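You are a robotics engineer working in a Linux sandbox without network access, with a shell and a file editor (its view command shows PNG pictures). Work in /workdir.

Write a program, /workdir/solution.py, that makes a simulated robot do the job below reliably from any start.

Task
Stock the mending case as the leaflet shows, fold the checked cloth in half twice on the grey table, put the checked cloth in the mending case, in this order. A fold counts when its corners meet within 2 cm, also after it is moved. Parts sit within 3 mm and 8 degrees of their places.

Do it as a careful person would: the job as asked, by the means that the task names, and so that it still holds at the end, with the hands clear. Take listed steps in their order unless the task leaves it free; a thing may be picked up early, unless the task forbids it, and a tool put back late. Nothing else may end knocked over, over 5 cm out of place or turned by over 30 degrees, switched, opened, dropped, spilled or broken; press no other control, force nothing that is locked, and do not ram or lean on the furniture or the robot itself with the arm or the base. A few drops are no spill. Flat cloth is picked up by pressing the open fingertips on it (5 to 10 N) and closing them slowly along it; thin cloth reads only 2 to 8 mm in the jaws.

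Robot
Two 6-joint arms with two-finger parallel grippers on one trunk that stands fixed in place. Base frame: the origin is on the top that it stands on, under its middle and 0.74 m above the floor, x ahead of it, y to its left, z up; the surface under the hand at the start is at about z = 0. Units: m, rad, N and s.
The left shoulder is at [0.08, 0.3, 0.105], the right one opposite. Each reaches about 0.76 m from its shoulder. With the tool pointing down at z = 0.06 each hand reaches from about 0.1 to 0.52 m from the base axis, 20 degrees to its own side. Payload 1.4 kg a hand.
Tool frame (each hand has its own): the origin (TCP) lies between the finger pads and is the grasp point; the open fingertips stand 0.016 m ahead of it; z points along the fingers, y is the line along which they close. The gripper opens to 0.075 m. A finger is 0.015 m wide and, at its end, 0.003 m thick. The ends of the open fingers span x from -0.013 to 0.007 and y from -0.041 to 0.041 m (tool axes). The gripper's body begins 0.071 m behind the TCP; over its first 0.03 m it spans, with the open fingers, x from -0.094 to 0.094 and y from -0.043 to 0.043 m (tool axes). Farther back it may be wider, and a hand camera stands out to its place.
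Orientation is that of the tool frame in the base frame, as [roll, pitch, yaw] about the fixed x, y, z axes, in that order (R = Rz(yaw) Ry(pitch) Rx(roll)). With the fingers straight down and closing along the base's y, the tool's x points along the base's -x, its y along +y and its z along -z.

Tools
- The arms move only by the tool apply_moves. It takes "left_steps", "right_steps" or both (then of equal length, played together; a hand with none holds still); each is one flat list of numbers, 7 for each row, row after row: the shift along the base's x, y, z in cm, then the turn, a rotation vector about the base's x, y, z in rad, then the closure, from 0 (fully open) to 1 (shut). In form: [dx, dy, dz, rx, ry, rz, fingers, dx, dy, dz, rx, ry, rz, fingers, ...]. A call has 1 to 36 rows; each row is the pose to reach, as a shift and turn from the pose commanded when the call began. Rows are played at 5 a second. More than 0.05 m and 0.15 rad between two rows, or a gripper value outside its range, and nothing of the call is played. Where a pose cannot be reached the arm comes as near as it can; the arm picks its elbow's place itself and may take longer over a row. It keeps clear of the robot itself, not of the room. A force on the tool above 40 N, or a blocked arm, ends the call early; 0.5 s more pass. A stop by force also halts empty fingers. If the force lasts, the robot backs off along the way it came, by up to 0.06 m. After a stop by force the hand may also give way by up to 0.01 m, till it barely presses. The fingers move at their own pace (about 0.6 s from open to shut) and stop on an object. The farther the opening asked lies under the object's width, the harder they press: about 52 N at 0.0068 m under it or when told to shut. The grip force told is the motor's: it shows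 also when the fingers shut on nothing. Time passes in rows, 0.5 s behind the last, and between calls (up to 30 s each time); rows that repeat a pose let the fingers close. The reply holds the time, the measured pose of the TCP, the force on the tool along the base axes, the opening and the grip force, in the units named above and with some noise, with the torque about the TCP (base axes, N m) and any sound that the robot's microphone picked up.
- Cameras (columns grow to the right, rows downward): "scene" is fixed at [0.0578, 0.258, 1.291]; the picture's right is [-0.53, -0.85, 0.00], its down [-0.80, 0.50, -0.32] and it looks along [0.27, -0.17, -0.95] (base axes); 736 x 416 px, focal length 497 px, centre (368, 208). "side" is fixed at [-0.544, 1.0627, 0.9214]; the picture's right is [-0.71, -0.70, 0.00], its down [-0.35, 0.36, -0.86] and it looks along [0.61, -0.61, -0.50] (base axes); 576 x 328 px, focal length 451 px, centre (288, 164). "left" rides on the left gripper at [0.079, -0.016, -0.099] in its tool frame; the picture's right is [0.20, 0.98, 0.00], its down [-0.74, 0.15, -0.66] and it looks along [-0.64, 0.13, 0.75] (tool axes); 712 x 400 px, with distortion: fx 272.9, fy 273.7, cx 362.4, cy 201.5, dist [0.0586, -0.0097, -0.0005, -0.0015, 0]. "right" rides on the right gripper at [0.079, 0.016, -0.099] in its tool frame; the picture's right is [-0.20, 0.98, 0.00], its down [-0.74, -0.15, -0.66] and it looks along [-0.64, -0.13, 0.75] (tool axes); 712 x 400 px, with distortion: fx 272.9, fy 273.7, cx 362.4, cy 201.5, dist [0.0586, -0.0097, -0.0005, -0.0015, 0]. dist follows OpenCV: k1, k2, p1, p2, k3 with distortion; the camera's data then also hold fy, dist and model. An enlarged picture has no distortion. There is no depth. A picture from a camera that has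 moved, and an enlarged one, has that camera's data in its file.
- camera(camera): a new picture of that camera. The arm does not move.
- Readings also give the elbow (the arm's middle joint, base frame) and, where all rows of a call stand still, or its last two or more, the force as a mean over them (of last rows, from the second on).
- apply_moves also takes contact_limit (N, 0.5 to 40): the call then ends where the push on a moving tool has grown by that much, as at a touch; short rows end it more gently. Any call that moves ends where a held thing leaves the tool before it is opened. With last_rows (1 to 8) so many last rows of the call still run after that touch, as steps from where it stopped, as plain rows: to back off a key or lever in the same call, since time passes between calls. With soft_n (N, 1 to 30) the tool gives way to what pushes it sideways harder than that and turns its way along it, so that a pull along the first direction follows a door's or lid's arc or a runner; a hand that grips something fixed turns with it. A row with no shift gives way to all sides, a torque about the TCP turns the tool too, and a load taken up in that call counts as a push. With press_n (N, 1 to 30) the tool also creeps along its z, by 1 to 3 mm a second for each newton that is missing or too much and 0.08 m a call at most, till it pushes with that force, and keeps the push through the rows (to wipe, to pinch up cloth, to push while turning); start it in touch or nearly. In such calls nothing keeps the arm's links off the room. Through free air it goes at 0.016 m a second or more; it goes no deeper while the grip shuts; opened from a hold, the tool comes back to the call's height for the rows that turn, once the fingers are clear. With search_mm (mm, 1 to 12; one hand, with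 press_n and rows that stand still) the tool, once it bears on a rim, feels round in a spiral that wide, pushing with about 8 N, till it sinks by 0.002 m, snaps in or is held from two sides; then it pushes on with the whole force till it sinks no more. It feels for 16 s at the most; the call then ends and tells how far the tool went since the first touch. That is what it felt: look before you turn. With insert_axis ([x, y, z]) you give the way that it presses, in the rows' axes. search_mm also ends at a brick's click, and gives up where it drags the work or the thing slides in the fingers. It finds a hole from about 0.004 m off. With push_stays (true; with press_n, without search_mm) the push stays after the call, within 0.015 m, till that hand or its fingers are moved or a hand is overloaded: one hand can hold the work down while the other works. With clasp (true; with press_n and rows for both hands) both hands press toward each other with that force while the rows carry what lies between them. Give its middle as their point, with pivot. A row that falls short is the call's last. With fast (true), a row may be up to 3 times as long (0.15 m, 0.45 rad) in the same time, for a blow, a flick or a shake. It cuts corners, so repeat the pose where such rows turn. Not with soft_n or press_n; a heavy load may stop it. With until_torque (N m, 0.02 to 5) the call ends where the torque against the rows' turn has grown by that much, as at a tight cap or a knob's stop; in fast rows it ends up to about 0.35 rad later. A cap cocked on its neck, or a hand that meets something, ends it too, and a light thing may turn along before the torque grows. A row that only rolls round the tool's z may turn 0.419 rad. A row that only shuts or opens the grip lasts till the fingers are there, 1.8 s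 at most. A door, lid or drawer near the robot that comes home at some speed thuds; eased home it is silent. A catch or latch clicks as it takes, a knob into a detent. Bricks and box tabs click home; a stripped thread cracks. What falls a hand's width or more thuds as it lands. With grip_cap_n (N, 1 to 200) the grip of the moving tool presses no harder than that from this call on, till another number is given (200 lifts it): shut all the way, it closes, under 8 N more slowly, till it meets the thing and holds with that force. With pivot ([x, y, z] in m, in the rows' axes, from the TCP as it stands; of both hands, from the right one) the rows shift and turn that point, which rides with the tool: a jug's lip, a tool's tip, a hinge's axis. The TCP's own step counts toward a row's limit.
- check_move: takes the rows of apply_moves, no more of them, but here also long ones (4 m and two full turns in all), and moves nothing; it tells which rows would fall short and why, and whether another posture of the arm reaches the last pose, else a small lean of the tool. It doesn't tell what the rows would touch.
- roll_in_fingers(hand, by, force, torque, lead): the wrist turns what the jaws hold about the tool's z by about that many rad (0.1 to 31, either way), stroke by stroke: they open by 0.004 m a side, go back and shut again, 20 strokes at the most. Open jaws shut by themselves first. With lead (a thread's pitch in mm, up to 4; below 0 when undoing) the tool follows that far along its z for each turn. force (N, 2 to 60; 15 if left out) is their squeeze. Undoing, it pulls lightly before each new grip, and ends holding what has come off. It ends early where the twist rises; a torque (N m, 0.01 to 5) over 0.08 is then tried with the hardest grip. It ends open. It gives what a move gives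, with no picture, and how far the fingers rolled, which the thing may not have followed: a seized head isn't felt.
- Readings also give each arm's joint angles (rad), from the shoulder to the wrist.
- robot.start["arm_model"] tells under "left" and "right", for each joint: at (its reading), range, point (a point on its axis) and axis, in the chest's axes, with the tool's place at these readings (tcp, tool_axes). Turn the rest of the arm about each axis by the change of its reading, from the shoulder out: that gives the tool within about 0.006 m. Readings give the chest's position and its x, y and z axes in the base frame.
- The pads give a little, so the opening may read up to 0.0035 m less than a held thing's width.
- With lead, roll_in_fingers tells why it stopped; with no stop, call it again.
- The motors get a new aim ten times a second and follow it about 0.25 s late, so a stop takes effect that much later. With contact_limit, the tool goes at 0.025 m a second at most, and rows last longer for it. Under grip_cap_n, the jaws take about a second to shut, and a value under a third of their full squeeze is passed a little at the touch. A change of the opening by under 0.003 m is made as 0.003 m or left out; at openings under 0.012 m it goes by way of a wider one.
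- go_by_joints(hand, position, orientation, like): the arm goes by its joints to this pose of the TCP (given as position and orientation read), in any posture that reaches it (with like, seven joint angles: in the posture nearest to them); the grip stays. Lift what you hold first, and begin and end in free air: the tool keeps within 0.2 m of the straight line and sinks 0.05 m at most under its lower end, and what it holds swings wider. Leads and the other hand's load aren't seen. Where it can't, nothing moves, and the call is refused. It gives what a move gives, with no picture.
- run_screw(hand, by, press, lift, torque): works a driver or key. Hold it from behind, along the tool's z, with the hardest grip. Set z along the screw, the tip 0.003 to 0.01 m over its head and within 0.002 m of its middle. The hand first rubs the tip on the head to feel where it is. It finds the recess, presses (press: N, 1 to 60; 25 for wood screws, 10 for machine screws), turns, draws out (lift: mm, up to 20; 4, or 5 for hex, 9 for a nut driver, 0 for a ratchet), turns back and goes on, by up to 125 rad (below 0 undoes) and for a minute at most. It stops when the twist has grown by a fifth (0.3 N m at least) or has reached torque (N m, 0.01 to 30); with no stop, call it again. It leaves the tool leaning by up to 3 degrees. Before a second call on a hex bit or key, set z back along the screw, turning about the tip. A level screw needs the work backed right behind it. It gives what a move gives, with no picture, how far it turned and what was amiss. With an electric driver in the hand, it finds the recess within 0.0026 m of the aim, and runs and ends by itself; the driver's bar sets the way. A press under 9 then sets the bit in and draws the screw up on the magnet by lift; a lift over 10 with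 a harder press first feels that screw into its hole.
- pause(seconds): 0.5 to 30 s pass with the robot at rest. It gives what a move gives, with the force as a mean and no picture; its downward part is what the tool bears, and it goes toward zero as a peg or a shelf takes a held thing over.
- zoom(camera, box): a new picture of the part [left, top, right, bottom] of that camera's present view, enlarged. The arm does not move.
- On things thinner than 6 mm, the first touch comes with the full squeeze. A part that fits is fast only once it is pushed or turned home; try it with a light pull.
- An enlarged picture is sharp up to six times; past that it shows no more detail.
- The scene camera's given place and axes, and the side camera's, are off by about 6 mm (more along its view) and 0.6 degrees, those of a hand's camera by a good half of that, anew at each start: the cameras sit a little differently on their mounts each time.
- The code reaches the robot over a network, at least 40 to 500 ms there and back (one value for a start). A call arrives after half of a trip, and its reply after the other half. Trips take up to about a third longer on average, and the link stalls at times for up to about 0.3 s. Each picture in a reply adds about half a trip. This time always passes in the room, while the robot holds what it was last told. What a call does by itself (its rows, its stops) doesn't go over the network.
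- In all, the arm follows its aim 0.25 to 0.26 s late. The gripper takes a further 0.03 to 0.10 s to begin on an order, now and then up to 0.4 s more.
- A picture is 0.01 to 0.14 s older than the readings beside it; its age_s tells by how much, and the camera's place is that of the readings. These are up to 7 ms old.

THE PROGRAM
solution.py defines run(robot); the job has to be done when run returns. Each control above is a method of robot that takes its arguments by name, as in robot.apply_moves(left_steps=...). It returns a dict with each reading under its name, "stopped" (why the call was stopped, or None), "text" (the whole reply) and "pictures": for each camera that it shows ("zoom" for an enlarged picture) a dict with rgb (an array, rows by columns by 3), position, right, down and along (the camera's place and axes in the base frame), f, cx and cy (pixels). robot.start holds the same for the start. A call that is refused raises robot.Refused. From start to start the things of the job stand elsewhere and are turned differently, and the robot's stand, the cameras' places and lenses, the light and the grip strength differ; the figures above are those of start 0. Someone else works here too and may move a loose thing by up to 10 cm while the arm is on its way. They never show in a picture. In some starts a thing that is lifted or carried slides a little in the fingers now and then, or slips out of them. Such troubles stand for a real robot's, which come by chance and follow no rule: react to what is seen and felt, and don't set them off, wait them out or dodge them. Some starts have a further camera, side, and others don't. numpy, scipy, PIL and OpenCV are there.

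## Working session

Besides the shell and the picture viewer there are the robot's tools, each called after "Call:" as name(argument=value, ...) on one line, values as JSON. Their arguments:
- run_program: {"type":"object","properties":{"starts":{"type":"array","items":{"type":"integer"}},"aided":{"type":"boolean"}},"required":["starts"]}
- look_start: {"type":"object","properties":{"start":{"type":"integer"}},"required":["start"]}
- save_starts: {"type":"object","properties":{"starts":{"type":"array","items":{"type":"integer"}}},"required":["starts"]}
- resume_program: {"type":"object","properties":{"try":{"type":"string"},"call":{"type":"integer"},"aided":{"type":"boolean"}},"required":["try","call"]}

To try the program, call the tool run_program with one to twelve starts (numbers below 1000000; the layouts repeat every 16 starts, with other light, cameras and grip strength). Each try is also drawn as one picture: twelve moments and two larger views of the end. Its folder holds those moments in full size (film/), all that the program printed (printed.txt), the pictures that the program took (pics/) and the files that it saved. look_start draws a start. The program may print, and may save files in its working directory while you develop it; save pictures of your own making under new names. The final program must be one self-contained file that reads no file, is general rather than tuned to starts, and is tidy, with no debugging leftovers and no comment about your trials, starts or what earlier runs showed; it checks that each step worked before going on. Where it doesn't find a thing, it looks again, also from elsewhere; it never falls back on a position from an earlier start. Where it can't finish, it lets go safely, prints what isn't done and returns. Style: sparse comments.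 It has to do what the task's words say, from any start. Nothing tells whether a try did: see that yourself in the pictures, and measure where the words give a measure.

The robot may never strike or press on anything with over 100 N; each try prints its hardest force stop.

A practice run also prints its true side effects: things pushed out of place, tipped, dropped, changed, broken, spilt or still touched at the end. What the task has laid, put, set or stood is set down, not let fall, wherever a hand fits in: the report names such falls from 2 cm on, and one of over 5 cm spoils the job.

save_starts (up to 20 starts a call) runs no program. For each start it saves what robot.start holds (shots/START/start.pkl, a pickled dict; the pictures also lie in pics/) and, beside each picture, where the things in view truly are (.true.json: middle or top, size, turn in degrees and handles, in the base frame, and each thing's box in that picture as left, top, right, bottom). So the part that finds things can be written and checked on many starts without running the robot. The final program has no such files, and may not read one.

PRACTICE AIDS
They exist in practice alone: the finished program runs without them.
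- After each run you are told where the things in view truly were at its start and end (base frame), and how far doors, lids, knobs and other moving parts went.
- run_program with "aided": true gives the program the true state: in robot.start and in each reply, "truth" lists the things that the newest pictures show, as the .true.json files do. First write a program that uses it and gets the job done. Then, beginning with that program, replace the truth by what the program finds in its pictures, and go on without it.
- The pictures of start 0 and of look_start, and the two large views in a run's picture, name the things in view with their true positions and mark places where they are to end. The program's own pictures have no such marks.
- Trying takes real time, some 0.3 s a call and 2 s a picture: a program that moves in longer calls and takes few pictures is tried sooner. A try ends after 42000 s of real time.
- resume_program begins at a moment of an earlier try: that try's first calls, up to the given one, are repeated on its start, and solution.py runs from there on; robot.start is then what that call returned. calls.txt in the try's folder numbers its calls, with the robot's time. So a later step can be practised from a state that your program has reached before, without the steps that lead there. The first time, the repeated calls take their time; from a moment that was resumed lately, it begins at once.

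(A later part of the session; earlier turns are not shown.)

```bash
cd /workdir && cat src/7_cloth.py
```

```text
# -------------------------------------------------------- seeing the cloth

CLOTH, LAYER = .333, .00105


def cloth_evidence(views, points, doubt=.2, favour=1):
    """Above zero where the views show blue at the points, below zero where they show none. Near views count more."""
    points, evidence = points + 2 * LAYER * Z, np.zeros(points.shape[:-1])
    for view in views:
        pixels, weight = view.project(points), view.eye[2] / ((points - view.eye) ** 2).sum(-1)
        evidence += weight ** favour * (lookup(view.blueness, pixels) - doubt) * view.shows(pixels)
    return evidence


class Sheet:
    """The rectangle round the cloth, and the share of it that the cloth fills."""

    def __init__(self, frame, size, filled=1.):
        self.frame, self.size, self.filled = frame, np.array(size), filled
    def __repr__(self): return f'sheet {np.round(place(self.frame)[:2] * 1000)} {heading(self.frame[:3, 0]):.2f} {np.round(self.size * 1000)} {self.filled:.2f}'  #D

    def folds(self, play=.04, filled=.78):
        """How often the cloth is folded in half; None if its outline fits no such folds."""
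        halved = self.size < .75 * CLOTH
        return halved.sum() if self.filled > filled and (abs(self.size - CLOTH / (1 + halved)) < play).all() else None

    def points(self, spare=0.):
        return apply(self.frame, grid(*[np.linspace(-half, half, 12) for half in self.size / 2 + spare], [0]))

    def edges(self):
        """For each edge: a frame in its middle with x inward, and the cloth's length and width from there."""
        return [(self.frame @ pose(0 * Z, rot(i * PI / 2 * Z)) @ pose(-self.size[i % 2] / 2 * X), *np.roll(self.size, i))
                for i in range(4)]

    def corners(self):
        return [edge @ pose(-width / 2 * Y) for edge, _, width in self.edges()]

    def facing(self, direction):
        """The same rectangle with its x axis as near to the direction as can be, and across it if it is a strip."""
        edge, *size = max(self.edges(), key=lambda each: (each[1] < .75 * each[2], each[0][:3, 0] @ direction))
        return Sheet(pose(place(self.frame), edge), size, self.filled)

    def arc(self, drift, turn):
        """Closely spaced motions that drift and turn the cloth evenly; the drift turns along with the cloth."""
        middle = place(self.frame)
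        shares = np.pad(np.linspace(0, 1, int((norm(drift) + .11 * abs(turn)) / .011) + 2), 2, 'edge')
        chords = (shares * np.sinc(shares * turn / 2 / PI))[:, None] * (rot(np.outer(shares * turn / 2, Z)) @ drift)
        return pose(middle + chords, rot(np.outer(shares * turn, Z))) @ pose(-middle)

    def tows(self, drift, turn):
        """Spots by which to tow the cloth so that friction turns it as asked, each with the drift that fits it."""
        middle = place(self.frame)
        rests, spots = (self.points(spare) - middle for spare in (-.01, -.035))
        drifts = drift + grid(span(.24, .01), span(.24, .01), [0])
        drags = unit(drifts[:, None] + turn * np.cross(Z, rests))
        force, moment = drags.mean(1), np.cross(rests, drags)[..., 2:].mean(1)
        off_line = abs(force @ np.cross(Z, spots).T - moment) / (norm(force)[:, None] + 1e-6)
        misfit = norm(drifts - drift)[:, None] + 5 * off_line + .2 * abs(unit(force) @ spots.T - .04)
        return zip(misfit.min(0), middle + spots, drifts[misfit.argmin(0)])


def find_sheet(views, room, direction):
    def patch_areas(mask):
        _, labels, stats, _ = cv2.connectedComponentsWithStats(mask)
        return mask * stats[labels, cv2.CC_STAT_AREA] * step ** 2

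    step = .0015
    along_x, along_y = span(TABLE_HALF[0], step), span(TABLE_HALF[1], step)
    points = room.grounded(apply(room.table, grid(along_x, along_y, [0]))).reshape(len(along_x), -1, 3)
    blue = (cloth_evidence(views, points, favour=3) > 0).astype(np.uint8)
    blue[blue > 0] = body_distance(points[blue > 0] + .01 * Z) > .01
    blue = cv2.morphologyEx(blue, cv2.MORPH_OPEN, np.ones((3, 3)))
    blue[patch_areas(blue) < .0001] = 0
    areas = patch_areas(cv2.morphologyEx(blue, cv2.MORPH_CLOSE, cv2.getStructuringElement(cv2.MORPH_ELLIPSE, (31, 31))))
    if areas.max() < .004:
        return None
    middle, size, degrees = cv2.minAreaRect(points[areas == areas.max(), :2].astype(np.float32))
    return Sheet(planar(np.array([*middle, np.radians(degrees)])), size, areas.max() / np.prod(size)).facing(direction)


def find_corner(views, guess, along, across, reach=.03):
    """The corner near the guess from which the cloth extends along and across; None if there is none."""
    for outside, inside, step, turns in ((reach + .02, reach + .04, .002, span(.24, .06)), (.032, .06, .0008, span(.15, .025))):
        steps = np.arange(-outside, inside, step)
        fits = []
        for turn in turns:
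            axes = np.array([along, across]) @ rot(turn * Z).T
            evidence = cloth_evidence(views, guess + grid(steps, steps) @ axes, .08).reshape(len(steps), -1) * step ** 2
            sums = evidence[::-1, ::-1].cumsum(0).cumsum(1)[::-1, ::-1]
            offset = steps[[*np.unravel_index(sums.argmax(), sums.shape)]] - step / 2
            fits.append((sums.max() - evidence.clip(0).sum(), (evidence > 0).sum() * step ** 2, offset, axes))
        _, area, offset, (along, across) = max(fits, key=lambda fit: fit[0])
        if area < .0004 or offset.min() < .006 - outside:
            return None
        guess = guess + offset @ [along, across]
    return guess


# ----------------------------------------------------------------- folding

PEAK_FORCE, PIN_FORCE = 18, 3.5
T = {}  #D


def squeeze(rig, poses, opening, shut=.001, cap=200):
    """Shut the fingers slowly while the hands take the poses given for each opening."""
    openings = np.r_[np.linspace(opening, .012, 10)[1:], np.full(8, shut)]
    for _ in range(4):
        try:
            return rig.play({arm: ([posed(max(each, .01)) for each in openings], openings)
                             for arm, posed in poses.items()}, grip_cap_n=cap)
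        except Stopped as stop:
            # Cloth that gives way between the fingers is reported as a lost hold.
            if 'left the tool' not in str(stop):
                raise
            openings = openings[openings <= max(shut, *(arm.gap for arm in poses))]


class Fold:
    """Both hands pinch up the far end of the cloth and bring it onto the other end."""

    def __init__(self, rig, sheet):
        self.rig, self.arms = rig, rig.arms
        edge, _, width = min(sheet.edges(), key=lambda each: each[0][0, 0])
        self.onward = edge[:3, 0]
        self.corners = {arm: place(edge) - width / 2 * self.inward(arm) for arm in self.arms}
        self.insets, self.splays = dict(zip(self.arms, self.INSETS)), dict(zip(self.arms, self.SPLAYS))

    def inward(self, arm):
        return np.cross(Z, self.onward) * (1 if arm is self.rig.left else -1)

    def tool(self, arm, onward, height, tilt=0., opening=0.):
        """The pose with the rear fingertip at this place from the hand's corner; a tilt points the fingers back."""
        turn = rot(tilt * np.cross(Z, self.onward))
        matrix = turn @ hand_down(heading(self.inward(arm)), self.splays[arm])
        point = self.corners[arm] + self.insets[arm] * self.inward(arm) + onward * self.onward
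        return at_tip(point + (height + .006 * abs(matrix[2, 0])) * Z + opening / 2 * turn @ self.onward, matrix)

    def go(self, *stops, arms=None, step=.012, opening=None):
        self.rig.carry({arm: [self.tool(arm, *stop) for stop in stops] for arm in arms or self.arms}, step, opening)

    def see_corners(self, arms, toward, reach=.03):
        overview = self.rig.look(np.vstack([corner + grid([-.1, .1], [-.1, .1], [0]) for corner in self.corners.values()]))
        for arm in arms:
            corner = find_corner([arm.look(), overview], self.corners[arm], toward * self.onward, self.inward(arm), reach)
            dev_corner(arm, corner)  #D
            if corner is None:
                raise Trouble('a corner of the cloth is not where it should be')
            self.corners[arm] = corner

    def spacing(self):
        return norm(self.corners[self.rig.left] - self.corners[self.rig.right])

    def square_up(self, middle):
        spacing, self.onward = self.spacing() + self.STRETCH, -X
        self.corners = {arm: middle - spacing / 2 * self.inward(arm) for arm in self.arms}

    def within_reach(self):
        """Splay the hands as far as they need to reach their corners; returns whether that is enough."""
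        for arm in self.arms:
            while not arm.reaches(np.array([self.tool(arm, -.016, height) for height in (-.01, .02)]), .08).all():
                self.splays[arm] += .04
                if self.splays[arm] > .82:
                    return False
        return True

    def take_up(self):
        arms = self.arms
        for arm in arms:
            arm.set_opening(.04)
            arm.travel(*arm.leaning([shifted(self.tool(arm, .05, .05), -.07 * (self.LAYERS - 1) * self.inward(arm))]))
        for attempt in range(4):
            self.pinch(arms, attempt)
            dev('GAP', *[arm.gap * 1000 for arm in self.arms])  #D
            arms = self.missed()
            if not arms:
                return
        raise Trouble('the fingers did not catch the cloth')

    def missed(self):
        return [arm for arm in self.arms if arm.gap < 1.2 * LAYER]

    def pinch(self, arms, attempt):
        """Gather the edge between one fingertip on the cloth and one that sweeps in from beside it."""
        depths = dict(zip(self.arms, np.add(self.DEPTHS, .002 * attempt)))
        opening = max(depths.values()) + .008

        def tool(arm, height, gap):
            if self.LAYERS == 1:
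                return self.tool(arm, depths[arm] - opening, height, -.03, gap)
            return self.tool(arm, depths[arm], height, -.0022 / max(gap, .025), -gap)

        def pressed(arm, gap):
            return arm.pressing(shifted(tool(arm, 0, gap), self.LEAD * self.onward), self.FORCE, self.PUSH * self.onward)

        for arm in arms:
            arm.set_opening(opening)
        self.rig.carry({arm: [tool(arm, .04, opening)] for arm in arms})
        self.see_corners(arms, 1)
        self.within_reach()
        for arm in arms:
            arm.settle(tool(arm, .002 + .005 * self.LAYERS, opening))
        self.rig.play({arm: ([arm.pressing(tool(arm, 0, opening), self.FORCE * share) for share in (0, .3, .6, 1, 1)], None)
                       for arm in arms})
        dev_now(self.rig, 'pressed'); dev_look(arms)  #D
        self.rig.play({arm: ([pressed(arm, opening)], None) for arm in arms})
        dev_now(self.rig, 'loaded')  #D
        squeeze(self.rig, {arm: partial(pressed, arm) for arm in arms}, opening)
        dev_now(self.rig, 'shut'); dev_look(arms)  #D
        self.rig.carry({arm: [shifted(arm.tool, height * Z) for height in (0, .012)] for arm in arms}, .006)

    def settle(self, *stop):
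        for arm in self.arms:
            arm.settle(self.tool(arm, *stop), .008)

    def pin_and_open(self, onward, toward, opening, arms):
        """Hold the cloth down with one finger while the other one opens, a little higher, onward or back."""
        openings = np.r_[0, 0, np.linspace(0, opening, 7)]
        forces = np.minimum(2 * np.arange(9), PIN_FORCE)
        self.rig.play({arm: ([arm.pressing(self.tool(arm, onward + min(toward, 0) * gap, 0, -.07 * toward, gap), force)
                              for gap, force in zip(openings, forces)], openings) for arm in arms})
        self.rig.carry({arm: [shifted(arm.tool, height * Z) for height in (.006, .05)] for arm in arms}, .008)
        dev_now(self.rig, 'open')  #D

    def stroke(self, onward, toward, length):
        self.go(*[(onward - .012, .05, -.08 * toward)] * 3, opening=0)
        self.go((onward - .012, .014, -.08 * toward), (onward, .008, -.08 * toward), step=.008)
        self.pin_and_open(onward, toward, length, self.arms)

    def leave(self):
        self.rig.carry({arm: [shifted(arm.goal, .02 * Z), shifted(arm.goal, .05 * Z - .06 * self.inward(arm))] for arm in self.arms})
        [arm.look() for arm in self.arms]  #D


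class FirstFold(Fold):
    """The cloth is lifted and laid down turned over, so that the crease left by the pinch ends up lying flat."""
    LAYERS, INSETS, DEPTHS, SPLAYS, STRETCH = 1, (.021, .021), (.032, .032), (.15, .15), .011
    FORCE, LEAD, PUSH = 9, 0, 0
    SHORT, SKEW, ALONG = .016, .019, .009

    def aim_at_other_end(self):
        """Take the corners of the lying end as the goal, as far as the spacing of the held ones allows."""
        (left, right), spacing = self.arms, self.spacing()
        self.see_corners(self.arms, 1, .05)
        dev_held(self.arms); dev_now(self.rig, 'aimed')  #D
        self.corners[right] = self.corners[right] + self.SKEW * self.onward
        across = unit(self.corners[right] - self.corners[left])
        middle = (self.corners[left] + self.corners[right]) / 2 + self.ALONG * across
        self.onward = np.cross(across, Z)
        self.corners = {left: middle - spacing / 2 * across, right: middle + spacing / 2 * across}
        self.within_reach()

    def make(self, beside):
        self.take_up()
        self.go((.02, .08, .1), (.02, .16, .4))
        self.square_up(beside + [.47, .19, 0])
        self.go((.01, .27, .8), (.01, .34, 1.1), (.01, .34, 1.1))
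        self.rig.call('pause', seconds=4)
        dev_now(self.rig, 'hanging')  #D
        self.splays = dict(zip(self.arms, self.SPLAYS))
        self.go((.02, .322, 1.05), (.075, .29, .8), (.2, .16, .3))
        dev_now(self.rig, 'trailing'); dev_look(self.arms)  #D
        self.corners = {arm: corner + .045 * self.onward for arm, corner in self.corners.items()}
        self.go((.115, .12, .1), (.06, .06))
        short = self.SHORT
        self.aim_at_other_end()
        arc = [(short + back, height) for back, height in ((.028, .06), (.011, .032), (.009, .03))]
        self.go(arc[0], arc[1], arc[1])
        self.aim_at_other_end()
        self.go(arc[2], (short + .002, .012))
        self.settle(short, .007)
        dev_now(self.rig, 'down'); dev_look(self.arms)  #D
        gaps = np.array([.008, .02, .035, .05, .05])
        self.rig.play({arm: ([self.tool(arm, short - .85 * gap, .008, 0, gap) for gap in gaps], gaps) for arm in self.arms})
        dev_now(self.rig, 'wide'); dev_look(self.arms)  #D
        self.go((short - .044, .04, 0, .05), step=.008)
        dev_now(self.rig, 'open'); dev_look(self.arms)  #D
        self.go(*[(short - .007, .04)] * 2, opening=0)
        self.settle(short - .007, .022)
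        self.rig.play({arm: ([arm.pressing(self.tool(arm, short - .014 + height / 3, height), force) for height, force in
                              ((.016, 0), (.012, 1), (.008, 2), (.004, 3), (.002, 4), (.002, 4), (.002, 0), (.01, 0))], None) for arm in self.arms})
        dev_now(self.rig, 'flat')  #D
        self.leave()
        return Sheet(pose(np.mean([*self.corners.values()], 0) - CLOTH / 4 * X), [CLOTH / 2, CLOTH])
< truncated lines 287-383 >
...right.stand_aside(self.corners[right] + grid(span(.12, .04), span(.12, .04), [0]))
        self.arms, self.corners[left], self.insets[left], self.splays[left] = [left], self.corners[right], 0, .1
        self.onward = rot(PI / 4 * Z) @ self.onward
        left.travel(self.tool(left, -.07, .05))
        self.stroke(-.058, 1, .072)


TOW_PATH = [(.11, -.015), (.07, -.01), (.035, -.005), (0, 0), (-.055, .018), (-.102, -.008), (-.106, -.055), (-.086, -.095)]


def astride(corner, lean, inward, height, gap):
    """The pose over a corner with the inner fingertip at this place and the outer one a little lower."""
    turn = rot(-.003 / max(gap + .003, .024) * Y)
    return corner @ at_tip([inward, 0, height] - gap / 2 * turn @ X, turn @ hand_down(-PI / 2, lean))


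class Folder:
    """Folds the cloth and lays it in the case."""

    def __init__(self, rig):
        self.rig, self.room, self.failures = rig, rig.room, 0
        self.sheet = self.peak = self.depth = None
        self.beside = max(self.tray[1, 3] + .15, .55 * self.tray[1, 3] + .08) * Y

    @property
    def tray(self):
        return self.room.case @ pose(TRAY_MIDDLE, rot(PI / 2 * Z))

    def survey(self):
        """See all of the cloth, with a hand camera too where the scene camera's sight is blocked or too slanting."""
        rig = self.rig
        unseen = area = self.sheet.points(.04) if self.sheet else self.room.free_spots(.05)
        direction, views = self.sheet.frame[:3, 0] if self.sheet else X, []
        for attempt in range(6):
            if attempt < 2:
                rig.stand_aside(area)
                views = [rig.look(area + .3 * (area - area.mean(0)))]
            else:
                views += self.look_closer(unseen)
            self.sheet = find_sheet(views, self.room, direction)
            unseen = area = self.sheet.points(.015) if self.sheet else self.room.free_spots(.05)
            if self.sheet:
                steepness = unit(place(rig.scene.frame) - area.mean(0))[2]
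                slanting = attempt < 3 and self.sheet.folds() != 0 and steepness < .85
                unseen = area[cloth_evidence(views[1:] if slanting else views, area) == 0]
                if len(unseen) <= .02 * attempt * len(area):
                    dev_cloth(self.sheet)  #D
                    return self.sheet
        raise Trouble('the cloth was not found')

    def look_closer(self, points):
        middle = points.mean(0)
        for arm in sorted(self.rig.arms, key=lambda arm: norm(middle - place(arm.root))):
            tools = np.concatenate([arm.viewpoints(point, (.24, .42), 150, .025)
                                    for point in self.rig.random.choice(points, 16)])
            tools = tools[tools[:, 2, 3] > .12]
            steepness = np.minimum(unit(place(tools @ arm.mount) - middle)[:, 2], .92)
            costs = .01 * arm.effort(tools) - arm.sees(tools, points).mean(1) - steepness
            with suppress(Trouble):
                arm.go_to_any(tools[np.argsort(costs)])
                return [arm.look(arms=[arm.other])]
        return []

    def slides(self, goal, turn):
        """Fingertip spots, drift and turn of slides toward the goal, best first. An open cloth needs both hands."""
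        rig, sheet, middle = self.rig, self.sheet, place(self.sheet.frame)
        long = sheet.size > .75 * CLOTH
        across = Y if long.all() else sheet.frame[:3, long.argmax()] * np.sign(sheet.frame[1, long.argmax()])
        choices = []
        for part in (turn, .75 * turn, turn / 2, 0):
            drift, left_over = rot(-part / 2 * Z) @ (goal - middle) / np.sinc(part / 2 / PI), .12 * abs(turn - part)
            if long.any():
                lead = .06 * unit(drift)[0] * long.all()
                choices += [(left_over + abs(ahead - lead) / 2, dict(zip(rig.arms, middle + ahead * X + np.outer([.12, -.12], across))),
                             drift, part) for ahead in span(.06 if long.all() else .03, .03)]
            if not long.all():
                choices += [(left_over + misfit + .01 * norm(spot - place(arm.root)), {arm: spot}, fitting, part)
                            for misfit, spot, fitting in sheet.tows(drift, part) for arm in rig.arms]
        return [choice[1:] for choice in sorted(choices, key=lambda choice: choice[0])]

    def plan_slides(self, goal, turn):
        """The cloth's motions and the hands' ways for the slides that there is room for."""
        def room_round(points):
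            return np.minimum(self.room.distance(points), body_distance(points)).min()

        def ways_for(arm, points, turns):
            for twist in (0, .5, -.5, 1, -1):
                yaws = heading(arm.outward(points.mean(0))) + turns - turns.mean() + twist
                way = np.array(arm.leaning(at_tip(points, hand_down(yaws))))
                if arm.clearance(shifted(way, (.01 + points[0, 2]) * Z), 0, alone=True).min() > .012:
                    yield way

        def apart(ways):
            joints = [backward(arm.root, way) for arm, way in zip(self.rig.arms, ways)]
            return min(self.rig.left.apart(*joints).min(), .04) if ways[1:] else .04

        area, offered = self.sheet.points(-.008) + .012 * Z, []
        for spots, drift, part in self.slides(goal, turn):
            if offered.count(set(spots)) == (2 if self.sheet.folds() else 5):
                continue
            motions = self.sheet.arc(drift, part)
            tracks = {arm: self.room.grounded(apply(motions, [spot])[:, 0]) for arm, spot in spots.items()}
            if any(abs(norm(flat(track - place(arm.root))) - .39).max() > .2 for arm, track in tracks.items()):
                continue
            if room_round(apply(motions, area)) < min(room_round(area) - .005, .005):
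                continue
            ways = max(product(*(ways_for(arm, track, heading(motions[:, :3, 0])) for arm, track in tracks.items())),
                       key=apart, default=None)
            if ways and apart(ways) > .02:
                offered.append(set(spots))
                yield motions, dict(zip(spots, ways))

    def slide(self, goal, turn):
        """Slide the cloth along an arc under the fingertips."""
        rig = self.rig
        for motions, ways in self.plan_slides(goal, turn):
            with suppress(Trouble):
                for arm in rig.arms:
                    if arm not in ways:
                        arm.stand_aside(apply(motions[::4], self.sheet.points(.05)).reshape(-1, 3))
                for arm, way in ways.items():
                    arm.set_opening(0)
                    arm.travel(arm.raised(way[0], .05))
                if rig.allows({arm: [*way, arm.raised(way[-1], .06)] for arm, way in ways.items()}):
                    break
        else:
            raise Trouble('there is no room to slide the cloth')
        rig.carry({arm: [shifted(way[0], .01 * Z)] for arm, way in ways.items()})
        try:
            rig.play({arm: ([arm.pressing(tool, min(2 * row, 3)) for row, tool in enumerate(way)], None)
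                      for arm, way in ways.items()})
        finally:
            distances = sum(norm(flat(tip(way[:-3]) - tip(arm.tool))) for arm, way in ways.items())
            self.sheet.frame = motions[distances.argmin()] @ self.sheet.frame
        rig.carry({arm: [shifted(way[-1], .05 * Z)] for arm, way in ways.items()})
        dev('slide', goal, turn, *[arm.side for arm in ways], *[tip(w[[0, -1]])[:, :2].round(2).ravel() for w in ways.values()], 'expect', self.sheet)  #D
        self.survey()

    def arrange(self, goal, yaw, play=.016):
        for attempt in range(7):
            turn = rotvec(pose(goal, rot(yaw * Z)) @ inverse(self.sheet.frame))[2]
            if max(.13 * abs(turn), norm(place(self.sheet.frame) - goal)) < play + .003 * attempt:
                return
            self.slide(goal, turn)
        raise Trouble('the cloth does not slide')

    def fold(self, kind):
        if kind is FirstFold:
            self.sheet = self.sheet.facing(X)
            self.arrange(self.beside + [.3, .16, 0], 0)
        else:
            self.arrange(self.beside + [.285, .125, 0], -PI / 2)
        fold = kind(self.rig, self.sheet)
        if not fold.within_reach():
            raise Trouble('the cloth is out of reach')
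        dev('splays', *fold.splays.values()); save_state(self, self.rig, f'ready{kind.LAYERS}')  #D
        self.sheet = fold.make(self.beside)
        self.survey()

    def fold_twice(self):
        folds = self.survey().folds()
        while folds != 2:
            if folds is None:
                raise Trouble('the cloth does not lie flat and square')
            self.fold((FirstFold, SecondFold)[folds])
            if self.sheet.folds() != folds + 1:
                raise Trouble('a fold did not come out right')
            save_state(self, self.rig, f'fold{folds + 1}')  #D
            folds += 1

    def pinch_peak(self, arm):
        """Take hold of the corner where both folds meet. Returns its frame, with x along the diagonal."""
        peak = min(self.sheet.corners(), key=lambda corner: norm(place(corner) - self.peak)) @ pose(0 * Z, rot(PI / 4 * Z))
        peak[:3, 3], opening = self.room.grounded(place(peak)), .053 + .004 * self.failures
        leans = np.arange(0, .9, .02)
        tools = astride(peak, leans, .045, .025, opening)
        lean = leans[(arm.reaches(tools, .08) + np.minimum(arm.clearance(tools, opening), .015)).argmax()]
        arm.set_opening(opening)
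        arm.travel(*arm.leaning([astride(peak, lean, .045, .05, opening)]))
        spots = grid(np.arange(-.02, .06, .001), span(.03, .001), [.003])
        covered = spots[cloth_evidence([arm.look()], apply(peak, spots)) > 0, 0]
        if len(covered) < 100 or covered[12] < -.015:
            raise Trouble('the folded cloth is not where it was seen')
        self.depth = depth = covered[12] + opening - .021
        dev('NOTE peak depth', depth * 1000)  #D
        arm.settle(astride(peak, lean, depth, .025, opening))
        arm.look()  #D
        arm.follow([arm.pressing(astride(peak, lean, depth, height, opening), share * PEAK_FORCE)
                    for height, share in ((.014, 0), (.008, 0), (.004, .3), (.004, .7), (.004, 1), (.004, 1))])
        squeeze(self.rig, {arm: lambda gap: arm.pressing(
            astride(peak, lean, depth + min(opening - gap, .01), .004, gap), PEAK_FORCE)}, opening, 0, 25)
        arm.look(); dev_cloth('shut')  #D
        with suppress(Stopped):
            self.rig.carry({arm: [shifted(arm.tool, height * Z) for height in (0, .035)]})
        dev('GAP', arm.gap * 1000); arm.look(); dev_cloth('lifted')  #D
        if arm.gap < .7 * LAYER:
            raise Trouble('the fingers did not catch the folded cloth')
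        return peak

    def watch_case(self):
        follow_case(self.rig, [self.sheet.points(.02) + WALL_TOP * Z])

    def tow(self, peak, stop, height):
        """Tow the cloth by its peak to the stop, unless that lies behind. Returns the peak's new frame."""
        if unit(flat(stop - place(peak))) @ peak[:3, 0] > .5 or norm(stop - place(peak)) < .005:
            return peak
        way = []
        for spot in np.linspace(flat(place(peak)) + stop * Z, stop, int(norm(stop - place(peak)) / .011) + 2)[1:]:
            peak = pose(spot, rot(heading(apply(peak, .15 * X) - spot) * Z))
            way.append(peak @ at_tip([self.depth - .007, 0, height], hand_down(-PI / 2)))
        try:
            self.rig.carry({self.rig.right: way})
        finally:
            self.peak = tip(self.rig.right.tool)
        self.sheet.frame = peak @ pose(CLOTH / 8 ** .5 * X, rot(-PI / 4 * Z))
        return peak

    def draw_in(self):
        """Tow the cloth over the side wall of the case, and swing it round so that it ends square to the tray."""
        rig, arm = self.rig, self.rig.right
        rig.left.stand_aside(grid(np.linspace(.1, .55, 8), np.linspace(-.4, .2, 12), [0]))
        peak = self.pinch_peak(arm)
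        for stop in TOW_PATH + TOW_PATH[-1:]:
            before = self.tray
            self.watch_case()
            pushes_wall = place(inverse(before) @ self.tray)[0] < -.012
            dev('NOTE pushed', place(inverse(before) @ self.tray)[0] * 1000, pushes_wall)  #D
            peak = self.tow(peak, apply(self.tray, [*stop, 0]), .083 if pushes_wall else .043)
        laid = shifted(arm.goal, apply(self.tray, [.002, .012, .013]) - flat(place(self.tray)) - tip(arm.goal) * Z)
        rig.carry({arm: [laid if arm.clearance([laid], .03)[0] > 0 else shifted(laid, .018 * Z)]})
        arm.look(); dev_cloth('laid'); dev('GAP', arm.gap * 1000, 'room', arm.clearance([laid], .03))  #D
        arm.follow([shifted(arm.goal, gap / 4 * Z) for gap in (.012, .02, .03)], [.012, .02, .03])
        arm.withdraw()

    def overhang(self):
        self.watch_case()
        square = Sheet(inverse(self.tray) @ self.sheet.frame, [CLOTH / 2] * 2)
        dev('NOTE overhang', (abs(square.points()[:, :2]).max() - (CASE_SIDE - WALL)) * 1000)  #D
        return abs(square.points()[:, :2]).max() - (CASE_SIDE - WALL)

    def stow(self):
        if self.failures:
            self.survey()
        if self.peak is None:
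            self.rig.stand_aside(self.room.case_area())
            self.watch_case()
            self.arrange(flat(apply(self.tray, [.275, .02, 0])), heading(-self.tray[:3, 0]), .025)
            self.peak = apply(self.sheet.frame, CLOTH / 4 * (X + Y))
            save_state(self, self.rig, 'slid')  #D
        if self.overhang() > .09:
            self.draw_in()
            self.survey()
        for _ in range(4):
            if self.overhang() < .004:
                return
            askew = heading((inverse(self.tray) @ self.sheet.frame)[:3, 0])
            self.slide(flat(place(self.tray)), PI / 4 - (askew + PI / 4) % (PI / 2))
        if self.overhang() > .01:
            raise Trouble('the cloth does not lie inside the case')

    def recover(self):
        """Lower what the hands hold, open them and lift them clear."""
        for arm in self.rig.arms:
            arm.retake_aim()
        holding = [arm for arm in self.rig.arms if arm.opening < .002 and arm.gap > .7 * LAYER]
        if holding:
            with suppress(*SETBACKS):
                self.rig.carry({arm: [shifted(arm.goal, min(.02 - tip(arm.goal)[2], 0) * Z)] for arm in holding})
        for arm in self.rig.arms:
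            if arm in holding or tip(arm.tool)[2] < .04:
                with suppress(*SETBACKS):
                    arm.set_opening(max(arm.gap, .03))
                    arm.withdraw()

    def persist(self, step):
        for self.failures in range(5):
            try:
                return step()
            except SETBACKS as trouble:
                dev('TROUBLE', trouble, [(x.name, x.lineno) for x in traceback.extract_tb(trouble.__traceback__)])  #D
                reason = trouble
                self.recover()
        raise reason
```

```bash
cd /workdir && sed -n 286,388p src/7_cloth.py
```

```text
        return Sheet(pose(np.mean([*self.corners.values()], 0) - CLOTH / 4 * X), [CLOTH / 2, CLOTH])


class SecondFold(Fold):
    """The far end is turned over onto the near one. The right hand has the corners, the left one the first fold."""
    LAYERS, INSETS, DEPTHS, SPLAYS, STRETCH = 2, (.028, .032), (.03, .0285), (.6, .55), .005
    FORCE, LEAD, PUSH = 9, .005, 2
    TILT, LANDING = .35, -.021
    CHECK, LIFT = (.03, .035), (.03, .08)
    HIGH = (-.14, .17, .3), (-.18, .17, .5)
    DOWN = (-.14, .11, .4), (-.085, .05, TILT)

    def see_corners(self, arms, toward, reach=.03):
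        """The raised first fold looks nearer than it is, so its corner is put at the known width."""
        super().see_corners(arms, toward, reach)
        left, right = self.arms
        if left in arms:
            width = (self.corners[left] - self.corners[right]) @ self.inward(right)
            dev('NOTE width', width * 1000)  #D
            if abs(width - CLOTH / 2) > .04:
                raise Trouble('the folded cloth has not the width that it should have')
            self.corners[left] = self.corners[left] + (CLOTH / 2 - width) * self.inward(right)

    def missed(self):
        """The right hand has also missed where the lower layer stays behind on the table."""
        right = self.rig.right
        self.go(*[self.CHECK] * 2)
        behind = tip(right.tool) + grid(span(.006, .002) - .026, span(.03, .002)) @ [self.onward, self.inward(right)]
        covered = (cloth_evidence([right.look()], self.rig.room.grounded(behind)) > 0).mean()
        dev('NOTE behind', covered); dev_now(self.rig, 'checked')  #D
        empty = super().missed()
        arms = [arm for arm in self.arms if arm in empty or arm is right and covered > .12]
        if arms:
            self.go((.026, .014), (.026, .006))
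            self.pin_and_open(.03, -1, .042, arms)
        return arms

    def track_lying_end(self, reach=.03):
        """Follow the lying end, which the pull drags along and turns a little."""
        (left, right), before = self.arms, dict(self.corners)
        self.see_corners([right], -1, reach)
        turn = rot((before[right] - self.corners[right])[1] / CLOTH * Z)
        self.onward = turn @ self.onward
        self.corners[left] = self.corners[right] + turn @ (before[left] - before[right])

    def pull_to_end(self):
        """Pull level, so that the new fold rolls on. An upper half that tows the lower one is lifted off it."""
        right, onward = self.rig.right, -.055
        for _ in range(6):
            self.settle(onward, .021, self.TILT)
            before = self.corners[right]
            with suppress(Trouble):
                self.track_lying_end()
            towed = (self.corners[right] - before) @ self.onward
            onward -= towed
            dev('NOTE roll', onward * 1000, towed * 1000); dev_now(self.rig, 'pull')  #D
            if onward > self.LANDING - .004:
                break
            onward = min(onward + .02, self.LANDING)
            if towed > .009:
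                self.go((-.058, .075, self.TILT), (-.048, .055, self.TILT), (min(onward, -.036), .033, self.TILT))

    def make(self, beside):
        self.take_up()
        self.go(self.LIFT)
        self.square_up(beside + [.28, .16, 0])
        self.splays = dict(zip(self.arms, (.68, .44)))
        dev_now(self.rig, 'lift'); dev_look(self.arms)  #D
        self.go(*self.HIGH)
        dev_now(self.rig, 'high'); dev_look(self.arms)  #D
        self.go(*self.DOWN)
        dev_look(self.arms)  #D
        dev_now(self.rig, 'low')  #D
        self.track_lying_end(.05)
        self.insets = dict(zip(self.arms, np.add(self.INSETS, [-.003, .003])))
        dev_held(self.arms)  #D
        self.go((-.069, .03, self.TILT))
        self.pull_to_end()
        self.settle(self.LANDING, .01, self.TILT)
        dev_now(self.rig, 'down'); dev_step(self)  #D
        self.stroke_open(self.LANDING)
        self.leave()
        return Sheet(pose(self.corners[self.rig.right] + CLOTH / 4 * (X + Y)), [CLOTH / 2, CLOTH / 2])

    def stroke_open(self, onward):
        """Let go of the pinched ridge, which now lies folded back, and stroke it flat."""
        gaps = np.array([.008, .014, .02, .02])
        self.rig.play({arm: ([self.tool(arm, onward + gap / 2, .01, self.TILT, -gap) for gap in gaps], gaps) for arm in self.arms})
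        dev_now(self.rig, 'wide')  #D
        self.go((onward + .022, .02, self.TILT, -.02), (onward + .035, .05, .2, -.02), step=.006)
        dev_now(self.rig, 'open'); dev_step(self)  #D
        left, right = self.arms
        self.insets = {left: .022, right: .042}
        self.stroke(onward - .02, 1, .066)
        dev_step(self)  #D
        self.leave()
        self.see_corners([right], -1)
        right.stand_aside(self.corners[right] + grid(span(.12, .04), span(.12, .04), [0]))
        self.arms, self.corners[left], self.insets[left], self.splays[left] = [left], self.corners[right], 0, .1
        self.onward = rot(PI / 4 * Z) @ self.onward
        left.travel(self.tool(left, -.07, .05))
        self.stroke(-.058, 1, .072)
```

```bash
cd /workdir && cat t109.py; echo ------; cat f13.py | head -60
```

```text
import f18,re,sys,numpy as np
R=[]
for d in f18.load(sys.argv[1]):
    N=d['N']; p=N['pressed'][0]; w=re.findall(r'NOTE width (\S+)',d['text'])
    if not w or len(d['gap'])>1: continue
    u=(p[0]-p[1])[:2]; u/=np.linalg.norm(u); Q=np.array([u,[-u[1],u[0]]]); a=Q@(p[4]-p[0])[:2]
    R.append((a[1]-float(w[0]),float(w[0]),a[1],a[0],f18.M(d['fold']),float(re.findall(r'splays \S+ (\S+)',d['all'])[-1]),(Q@(p[3]-p[0])[:2])[1],(Q@(p[2]-p[1])[:2])[1]))
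R=np.array(R); np.set_printoptions(precision=1,suppress=True,linewidth=200)
for k,n in enumerate(['tip-seen','seen','tip','depth','','splay','d03y','d12y']):
    if not n: continue
    S=R[R[:,k].argsort()]; print(n)
    for c in np.array_split(S,5): print('  %.1f..%.1f'%(c[0,k],c[-1,k]),'mean %.1f'%c[:,4].mean(),*np.sort(c[:,4]).astype(int)[-9:])
print(np.corrcoef(R.T)[1].round(2))
------
"""f13.py REGEX [v]: corner offsets after fold 2 and at the end, and the best common shift"""
import sys,os,re,numpy as np
R=[];N=[]
def last(t):
    m=re.findall(r'@\S+ 3:(\S+) 2:(\S+) 1:(\S+) \| max (\d+)',re.findall(r'cloth .*max.*',t)[-1])
    if not m or not m[-1][0]: return None
    d=np.array([[0,0,0]]+[[float(x) for x in w.split(',')] for w in m[-1][:3]]); return d-d[2:].mean(0)
M=lambda d:np.linalg.norm(d[...,:,None,:]-d[...,None,:,:],axis=-1).max((-1,-2))
for r in sorted(os.listdir('runs')):
    if not re.match(sys.argv[1],r) or not os.path.exists(f'runs/{r}/log.txt'): continue
    t=open(f'runs/{r}/log.txt').read()
    if 'STATE fold2' not in t: print(r,'no fold'); continue
    a=last(t[:t.index('STATE fold2')]); b=last(t) if 'overhang' in t else None
    if a is None or M(a)>33: print(r,'gross'); continue
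    R.append([a,a*np.nan if b is None else b[:,[1,0,2]]*[-1,1,1]]); N.append(r)
R=np.array(R); np.set_printoptions(precision=1,suppress=True)
if len(sys.argv)>2:
  for n,r in zip(N,R): print(n.replace('_start','/'),*[' '.join(','.join('%d'%x for x in c) for c in d[:3].round())+' M%d |'%M(d) for d in r if not np.isnan(d).any()])
for k in (0,1):
    A=R[~np.isnan(R[:,k,0,0]),k]
    if len(A): print(len(A),'mean',*A.mean(0)[:3],'sd',*A.std(0)[:3],'M',*np.sort(M(A)).astype(int))
def loss(s):
    B=R.copy(); B[:,:,:2,:2]+=s; m=np.nanmax(M(B),1); return (1/(1+np.exp((20-m)/1.5))).mean()
S=[(x,y) for x in range(-8,9) for y in range(-8,9)]; s=min(S,key=loss); print('soft fail %.2f, with shift'%loss((0,0)),s,'%.2f'%loss(s))
```

```bash
cd /workdir && cp -r src old/src_v17 && cat > e.py <<'E'
from ed import *
f='7_cloth.py'
sub(f,"FORCE, LEAD, PUSH = 9, .005, 2","FORCE, LEAD, PUSH = 14, .005, 2")
sub(f,"HIGH = (-.14, .17, .3), (-.18, .17, .5)","HIGH = (-.17, .12, .1), (-.17, .17, .2)")
sub(f,"DOWN = (-.14, .11, .4), (-.085, .05, TILT)","DOWN = (-.14, .11, .15), (-.085, .05, TILT)")
E
python3 e.py && cat > x/var.py <<'E'
A=dict(look=1,stow=1,INSETS=(.022,.032)); B=dict(look=1,stow=1,INSETS=(.018,.032))
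VAR={n:(A,B)[i%2] for i,n in enumerate([0,6,2,9,13,29,45,61,77,93,109,189])}
E
python3 bx.py x/var.py x/c20.py && python3 t109.py '17[2-8]'
```

```text
2700 lines
tip-seen
  -35.4..-13.8 mean 19.6 13 14 15 16 16 18 27 28 31
  -13.7..-10.5 mean 20.9 12 13 15 17 21 23 23 32 35
  -10.5..-8.0 mean 18.2 12 13 14 15 16 20 20 21 29
  -7.9..-5.5 mean 14.5 11 12 12 12 14 14 14 18 19
  -5.0..3.0 mean 16.0 12 13 13 14 15 16 17 19 21
seen
  144.1..149.0 mean 15.6 12 13 13 14 15 16 17 19 21
  149.2..150.7 mean 14.4 12 12 12 14 14 14 14 17 18
  151.0..153.9 mean 18.9 12 13 15 16 19 20 21 21 29
  154.0..156.8 mean 21.3 12 13 14 15 20 23 23 32 35
  157.7..164.0 mean 20.1 12 13 15 16 16 18 27 28 31
tip
  126.4..140.3 mean 17.0 12 12 13 14 16 16 17 21 31
  140.6..142.9 mean 19.4 13 14 15 17 18 21 21 27 32
  143.0..143.5 mean 20.1 12 12 14 15 16 20 23 29 35
  143.5..143.9 mean 17.8 12 13 14 15 15 16 18 23 28
  143.9..148.3 mean 15.5 12 12 13 13 14 14 19 19 20
depth
  -25.3..-21.8 mean 19.9 13 14 15 18 19 20 20 28 35
  -21.6..-19.3 mean 17.7 12 13 15 15 16 16 21 23 27
  -19.1..-18.1 mean 15.7 12 12 13 13 13 14 14 14 32
  -17.7..-16.6 mean 16.4 12 12 14 15 16 17 17 19 21
  -16.5..-13.9 mean 20.0 11 12 14 16 18 21 23 29 31
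splay
  0.6..0.6 mean 17.6 12 13 14 15 16 17 19 21 31
  0.6..0.6 mean 19.0 12 12 12 14 20 21 23 28 32
  0.6..0.6 mean 16.4 13 13 14 15 15 16 18 19 20
  0.6..0.6 mean 19.1 11 12 13 14 14 18 21 29 35
  0.6..0.8 mean 17.5 12 13 14 15 16 16 17 23 27
d03y
  -13.0..-2.2 mean 19.2 14 16 16 17 19 19 21 21 31
  -2.2..-1.2 mean 19.4 13 13 14 14 14 18 23 32 35
  -0.8..0.2 mean 16.6 12 12 12 13 13 14 20 21 29
  0.6..1.8 mean 17.4 12 13 14 15 16 17 18 20 27
  1.9..8.8 mean 16.9 11 12 12 15 15 15 16 23 28
d12y
  -6.9..0.1 mean 19.0 12 13 13 13 17 19 21 29 35
  0.4..2.3 mean 16.9 13 14 14 14 15 15 19 20 28
  2.4..6.0 mean 18.6 11 12 14 16 16 18 20 23 32
  6.2..8.2 mean 16.1 12 12 12 13 15 16 16 17 27
  8.6..14.9 mean 19.3 12 14 14 15 18 21 21 23 31
[-0.9  1.  -0.5 -0.4  0.4  0.5  0.1  0.4]
```

```bash
cd /workdir && ./lg 177_start505 | grep -n -i -E "brow|TROUBLE|reach" | head -30; grep -n "def approach" -A48 src/6_stock.py
```

```text
10:84 142s noted brown[415.8 -608.9 0. ][0. 0. 1.]0.85
16:84 142s noted brown[361.4 -559.5 0. ][0. 0. 1.]0.61
78:235 381s inspected brown[415.8 -608.9 0. ][0. 0. 1.]-0.15 [orange[416.8 -612.9 0. ][0. 0. 1.]0.86]
79:238 385s inspected grey[134.8 -508.7 0. ][0. 0. 1.]-0.21 [brown[134.8 -512.7 0. ][0. 0. 1.]0.84]
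107:313 505s inspected brown[361.4 -559.5 0. ][0. 0. 1.]-0.39 [pink[362.4 -561.5 0. ][0. 0. 1.]0.89]
134:379 612s STATE brow
136:385 622s sighted brown[134.8 -512.7 0. ][0. 0. 1.]0.84 brown[134.7 -513.1 1. ][0. 0. 1.]0.92
137:388 629s sighted brown[134.7 -513.1 1. ][0. 0. 1.]0.84 brown[135.3 -513.2 1.5][0. 0.01 1. ]0.94
139:391 634s held brown[1.6 -0.7 29.3][-0.09 -0. -1. ]0.91
141:394 640s TROUBLE brown Stopped('stopped in row 10 (right hand): the held thing left the tool; the commanded pose is now the measured one') [('insert', 1726), ('go_to_any', 1232), ('gets_to', 1222)]
142:396 643s LOST brown[224.2 -449. 0. ][0. 0. 1.]1.00
145:403 656s noted brown[533.1 -265.1 17.6][0.07 1. 0.05]0.59
146:403 656s noted brown[341.3 -264.4 17.6][-0.02 1. 0.06]0.54
147:403 656s noted brown[259.9 -371.2 23.6][0.11 -0.99 0.07]0.54
148:406 678s inspected brown[533.1 -265.1 17.6][0.07 1. 0.05]-0.41 [brown[497.7 -219.6 9.1][-0.72 0.05 0.69]0.55, grey[511. -202.7 12.2][-0.03 -0.97 0.26]0.19, grey[517.5 -225.7 16.3][-0.67 -0.6 0.44]0.15
149:406 678s TROUBLE brown Trouble('it cannot be reached') [('pick', 1645), ('approach', 1629)]
151:410 696s TROUBLE brown Trouble('it cannot be reached') [('pick', 1645), ('approach', 1629)]
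153:412 706s TROUBLE brown Trouble('it cannot be reached') [('pick', 1645), ('approach', 1629)]
155:414 718s TROUBLE brown Trouble('it cannot be reached') [('pick', 1645), ('approach', 1629)]
157:416 729s TROUBLE brown Trouble('it cannot be reached') [('pick', 1645), ('approach', 1629)]
159:418 740s TROUBLE brown Trouble('it cannot be reached') [('pick', 1645), ('approach', 1629)]
161:420 752s TROUBLE brown Trouble('it cannot be reached') [('pick', 1645), ('approach', 1629)]
163:422 763s TROUBLE brown Trouble('it cannot be reached') [('pick', 1645), ('approach', 1629)]
165:424 774s TROUBLE brown Trouble('it cannot be reached') [('pick', 1645), ('approach', 1629)]
260:672 1234s END ['set the brown spool in its place (it cannot be reached)']
158:    def approach(self, part):
159-        """Bring the open hand behind a grasp that the robot's own check passes, and return that grasp."""
160-        arm, refused = self.arm, []
161-        for grasp, opening in self.grasps(part):
162-            if len(refused) < 10 and all(norm(rotvec(grasp @ inverse(other))) > .12 for other in refused):
163-                dev('grasp', backward(self.arm.root, grasp), 'lean', np.arccos(min(1, -grasp[2, 2])), opening)  #D
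164-                arm.set_opening(opening)
165-                if arm.gets_to(backed(grasp, .05)) and self.rig.allows({arm: line(arm.goal, shifted(grasp, -.003 * Z), .01)}):
166-                    return grasp
167-                refused.append(grasp)
168-        raise Trouble('it cannot be reached')
169-
170-    def sight(self, part, level, reach):
171-        """Find the part anew with the hand camera and return its shift; it is struck off if it has gone."""
172-        view = self.arm.look(around(part, reach + .006))
173-        fitted = refound(view, part, level, reach)
174-        dev('sighted', part, fitted)  #D
175-        if fitted.merit < .35:
176-            self.room.parts.remove(part)
177-            self.lose(part)
178-            raise Trouble('it is no longer where it was')
179-        shift, part.foot, part.axis = fitted.middle - part.middle, fitted.foot, fitted.axis
180-        return shift
181-
182-    def pick(self, part):
183-        arm = self.arm
184-        grasp, level = self.approach(part), part.foot[2]
185-        self.note(arm.look(), .28)
186-        grasp = shifted(grasp, self.sight(part, level, .016))
187-        if arm.clearance([grasp], without=part)[0] < -.004:
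188-            raise Trouble('something is in the way')
189-        arm.glide(backed(grasp, .045))
190-        arm.settle(grasp, .01)
191-        for _ in range(3):
192-            grasp = shifted(grasp, self.sight(part, level, .008))
193-            miss = apply(inverse(grasp) @ arm.tool, PINCH) - PINCH
194-            dev('grasp miss', miss * 1000)  #D
195-            if (abs(miss) < .002).all():
196-                break
197-            arm.settle(shifted(arm.goal, -grasp[:3, :3] @ miss))
198-        arm.set_opening(part.shape.width - .002, 5, grip_cap_n=25)
199-        arm.set_opening(0, 1)
200-        if abs(arm.gap - part.shape.width + .001) > .005:
201-            raise Trouble('the fingers did not close on it')
202-        self.room.parts.remove(part)
203-        self.fallen = None
204-        arm.held = held = part.moved(inverse(arm.tool)).righted(-Z)
205-        held.foot, held.axis = held.foot * [1, 0, 1], unit(held.axis * [1, 0, 1])
206-        self.check_hold(carried=False)
```

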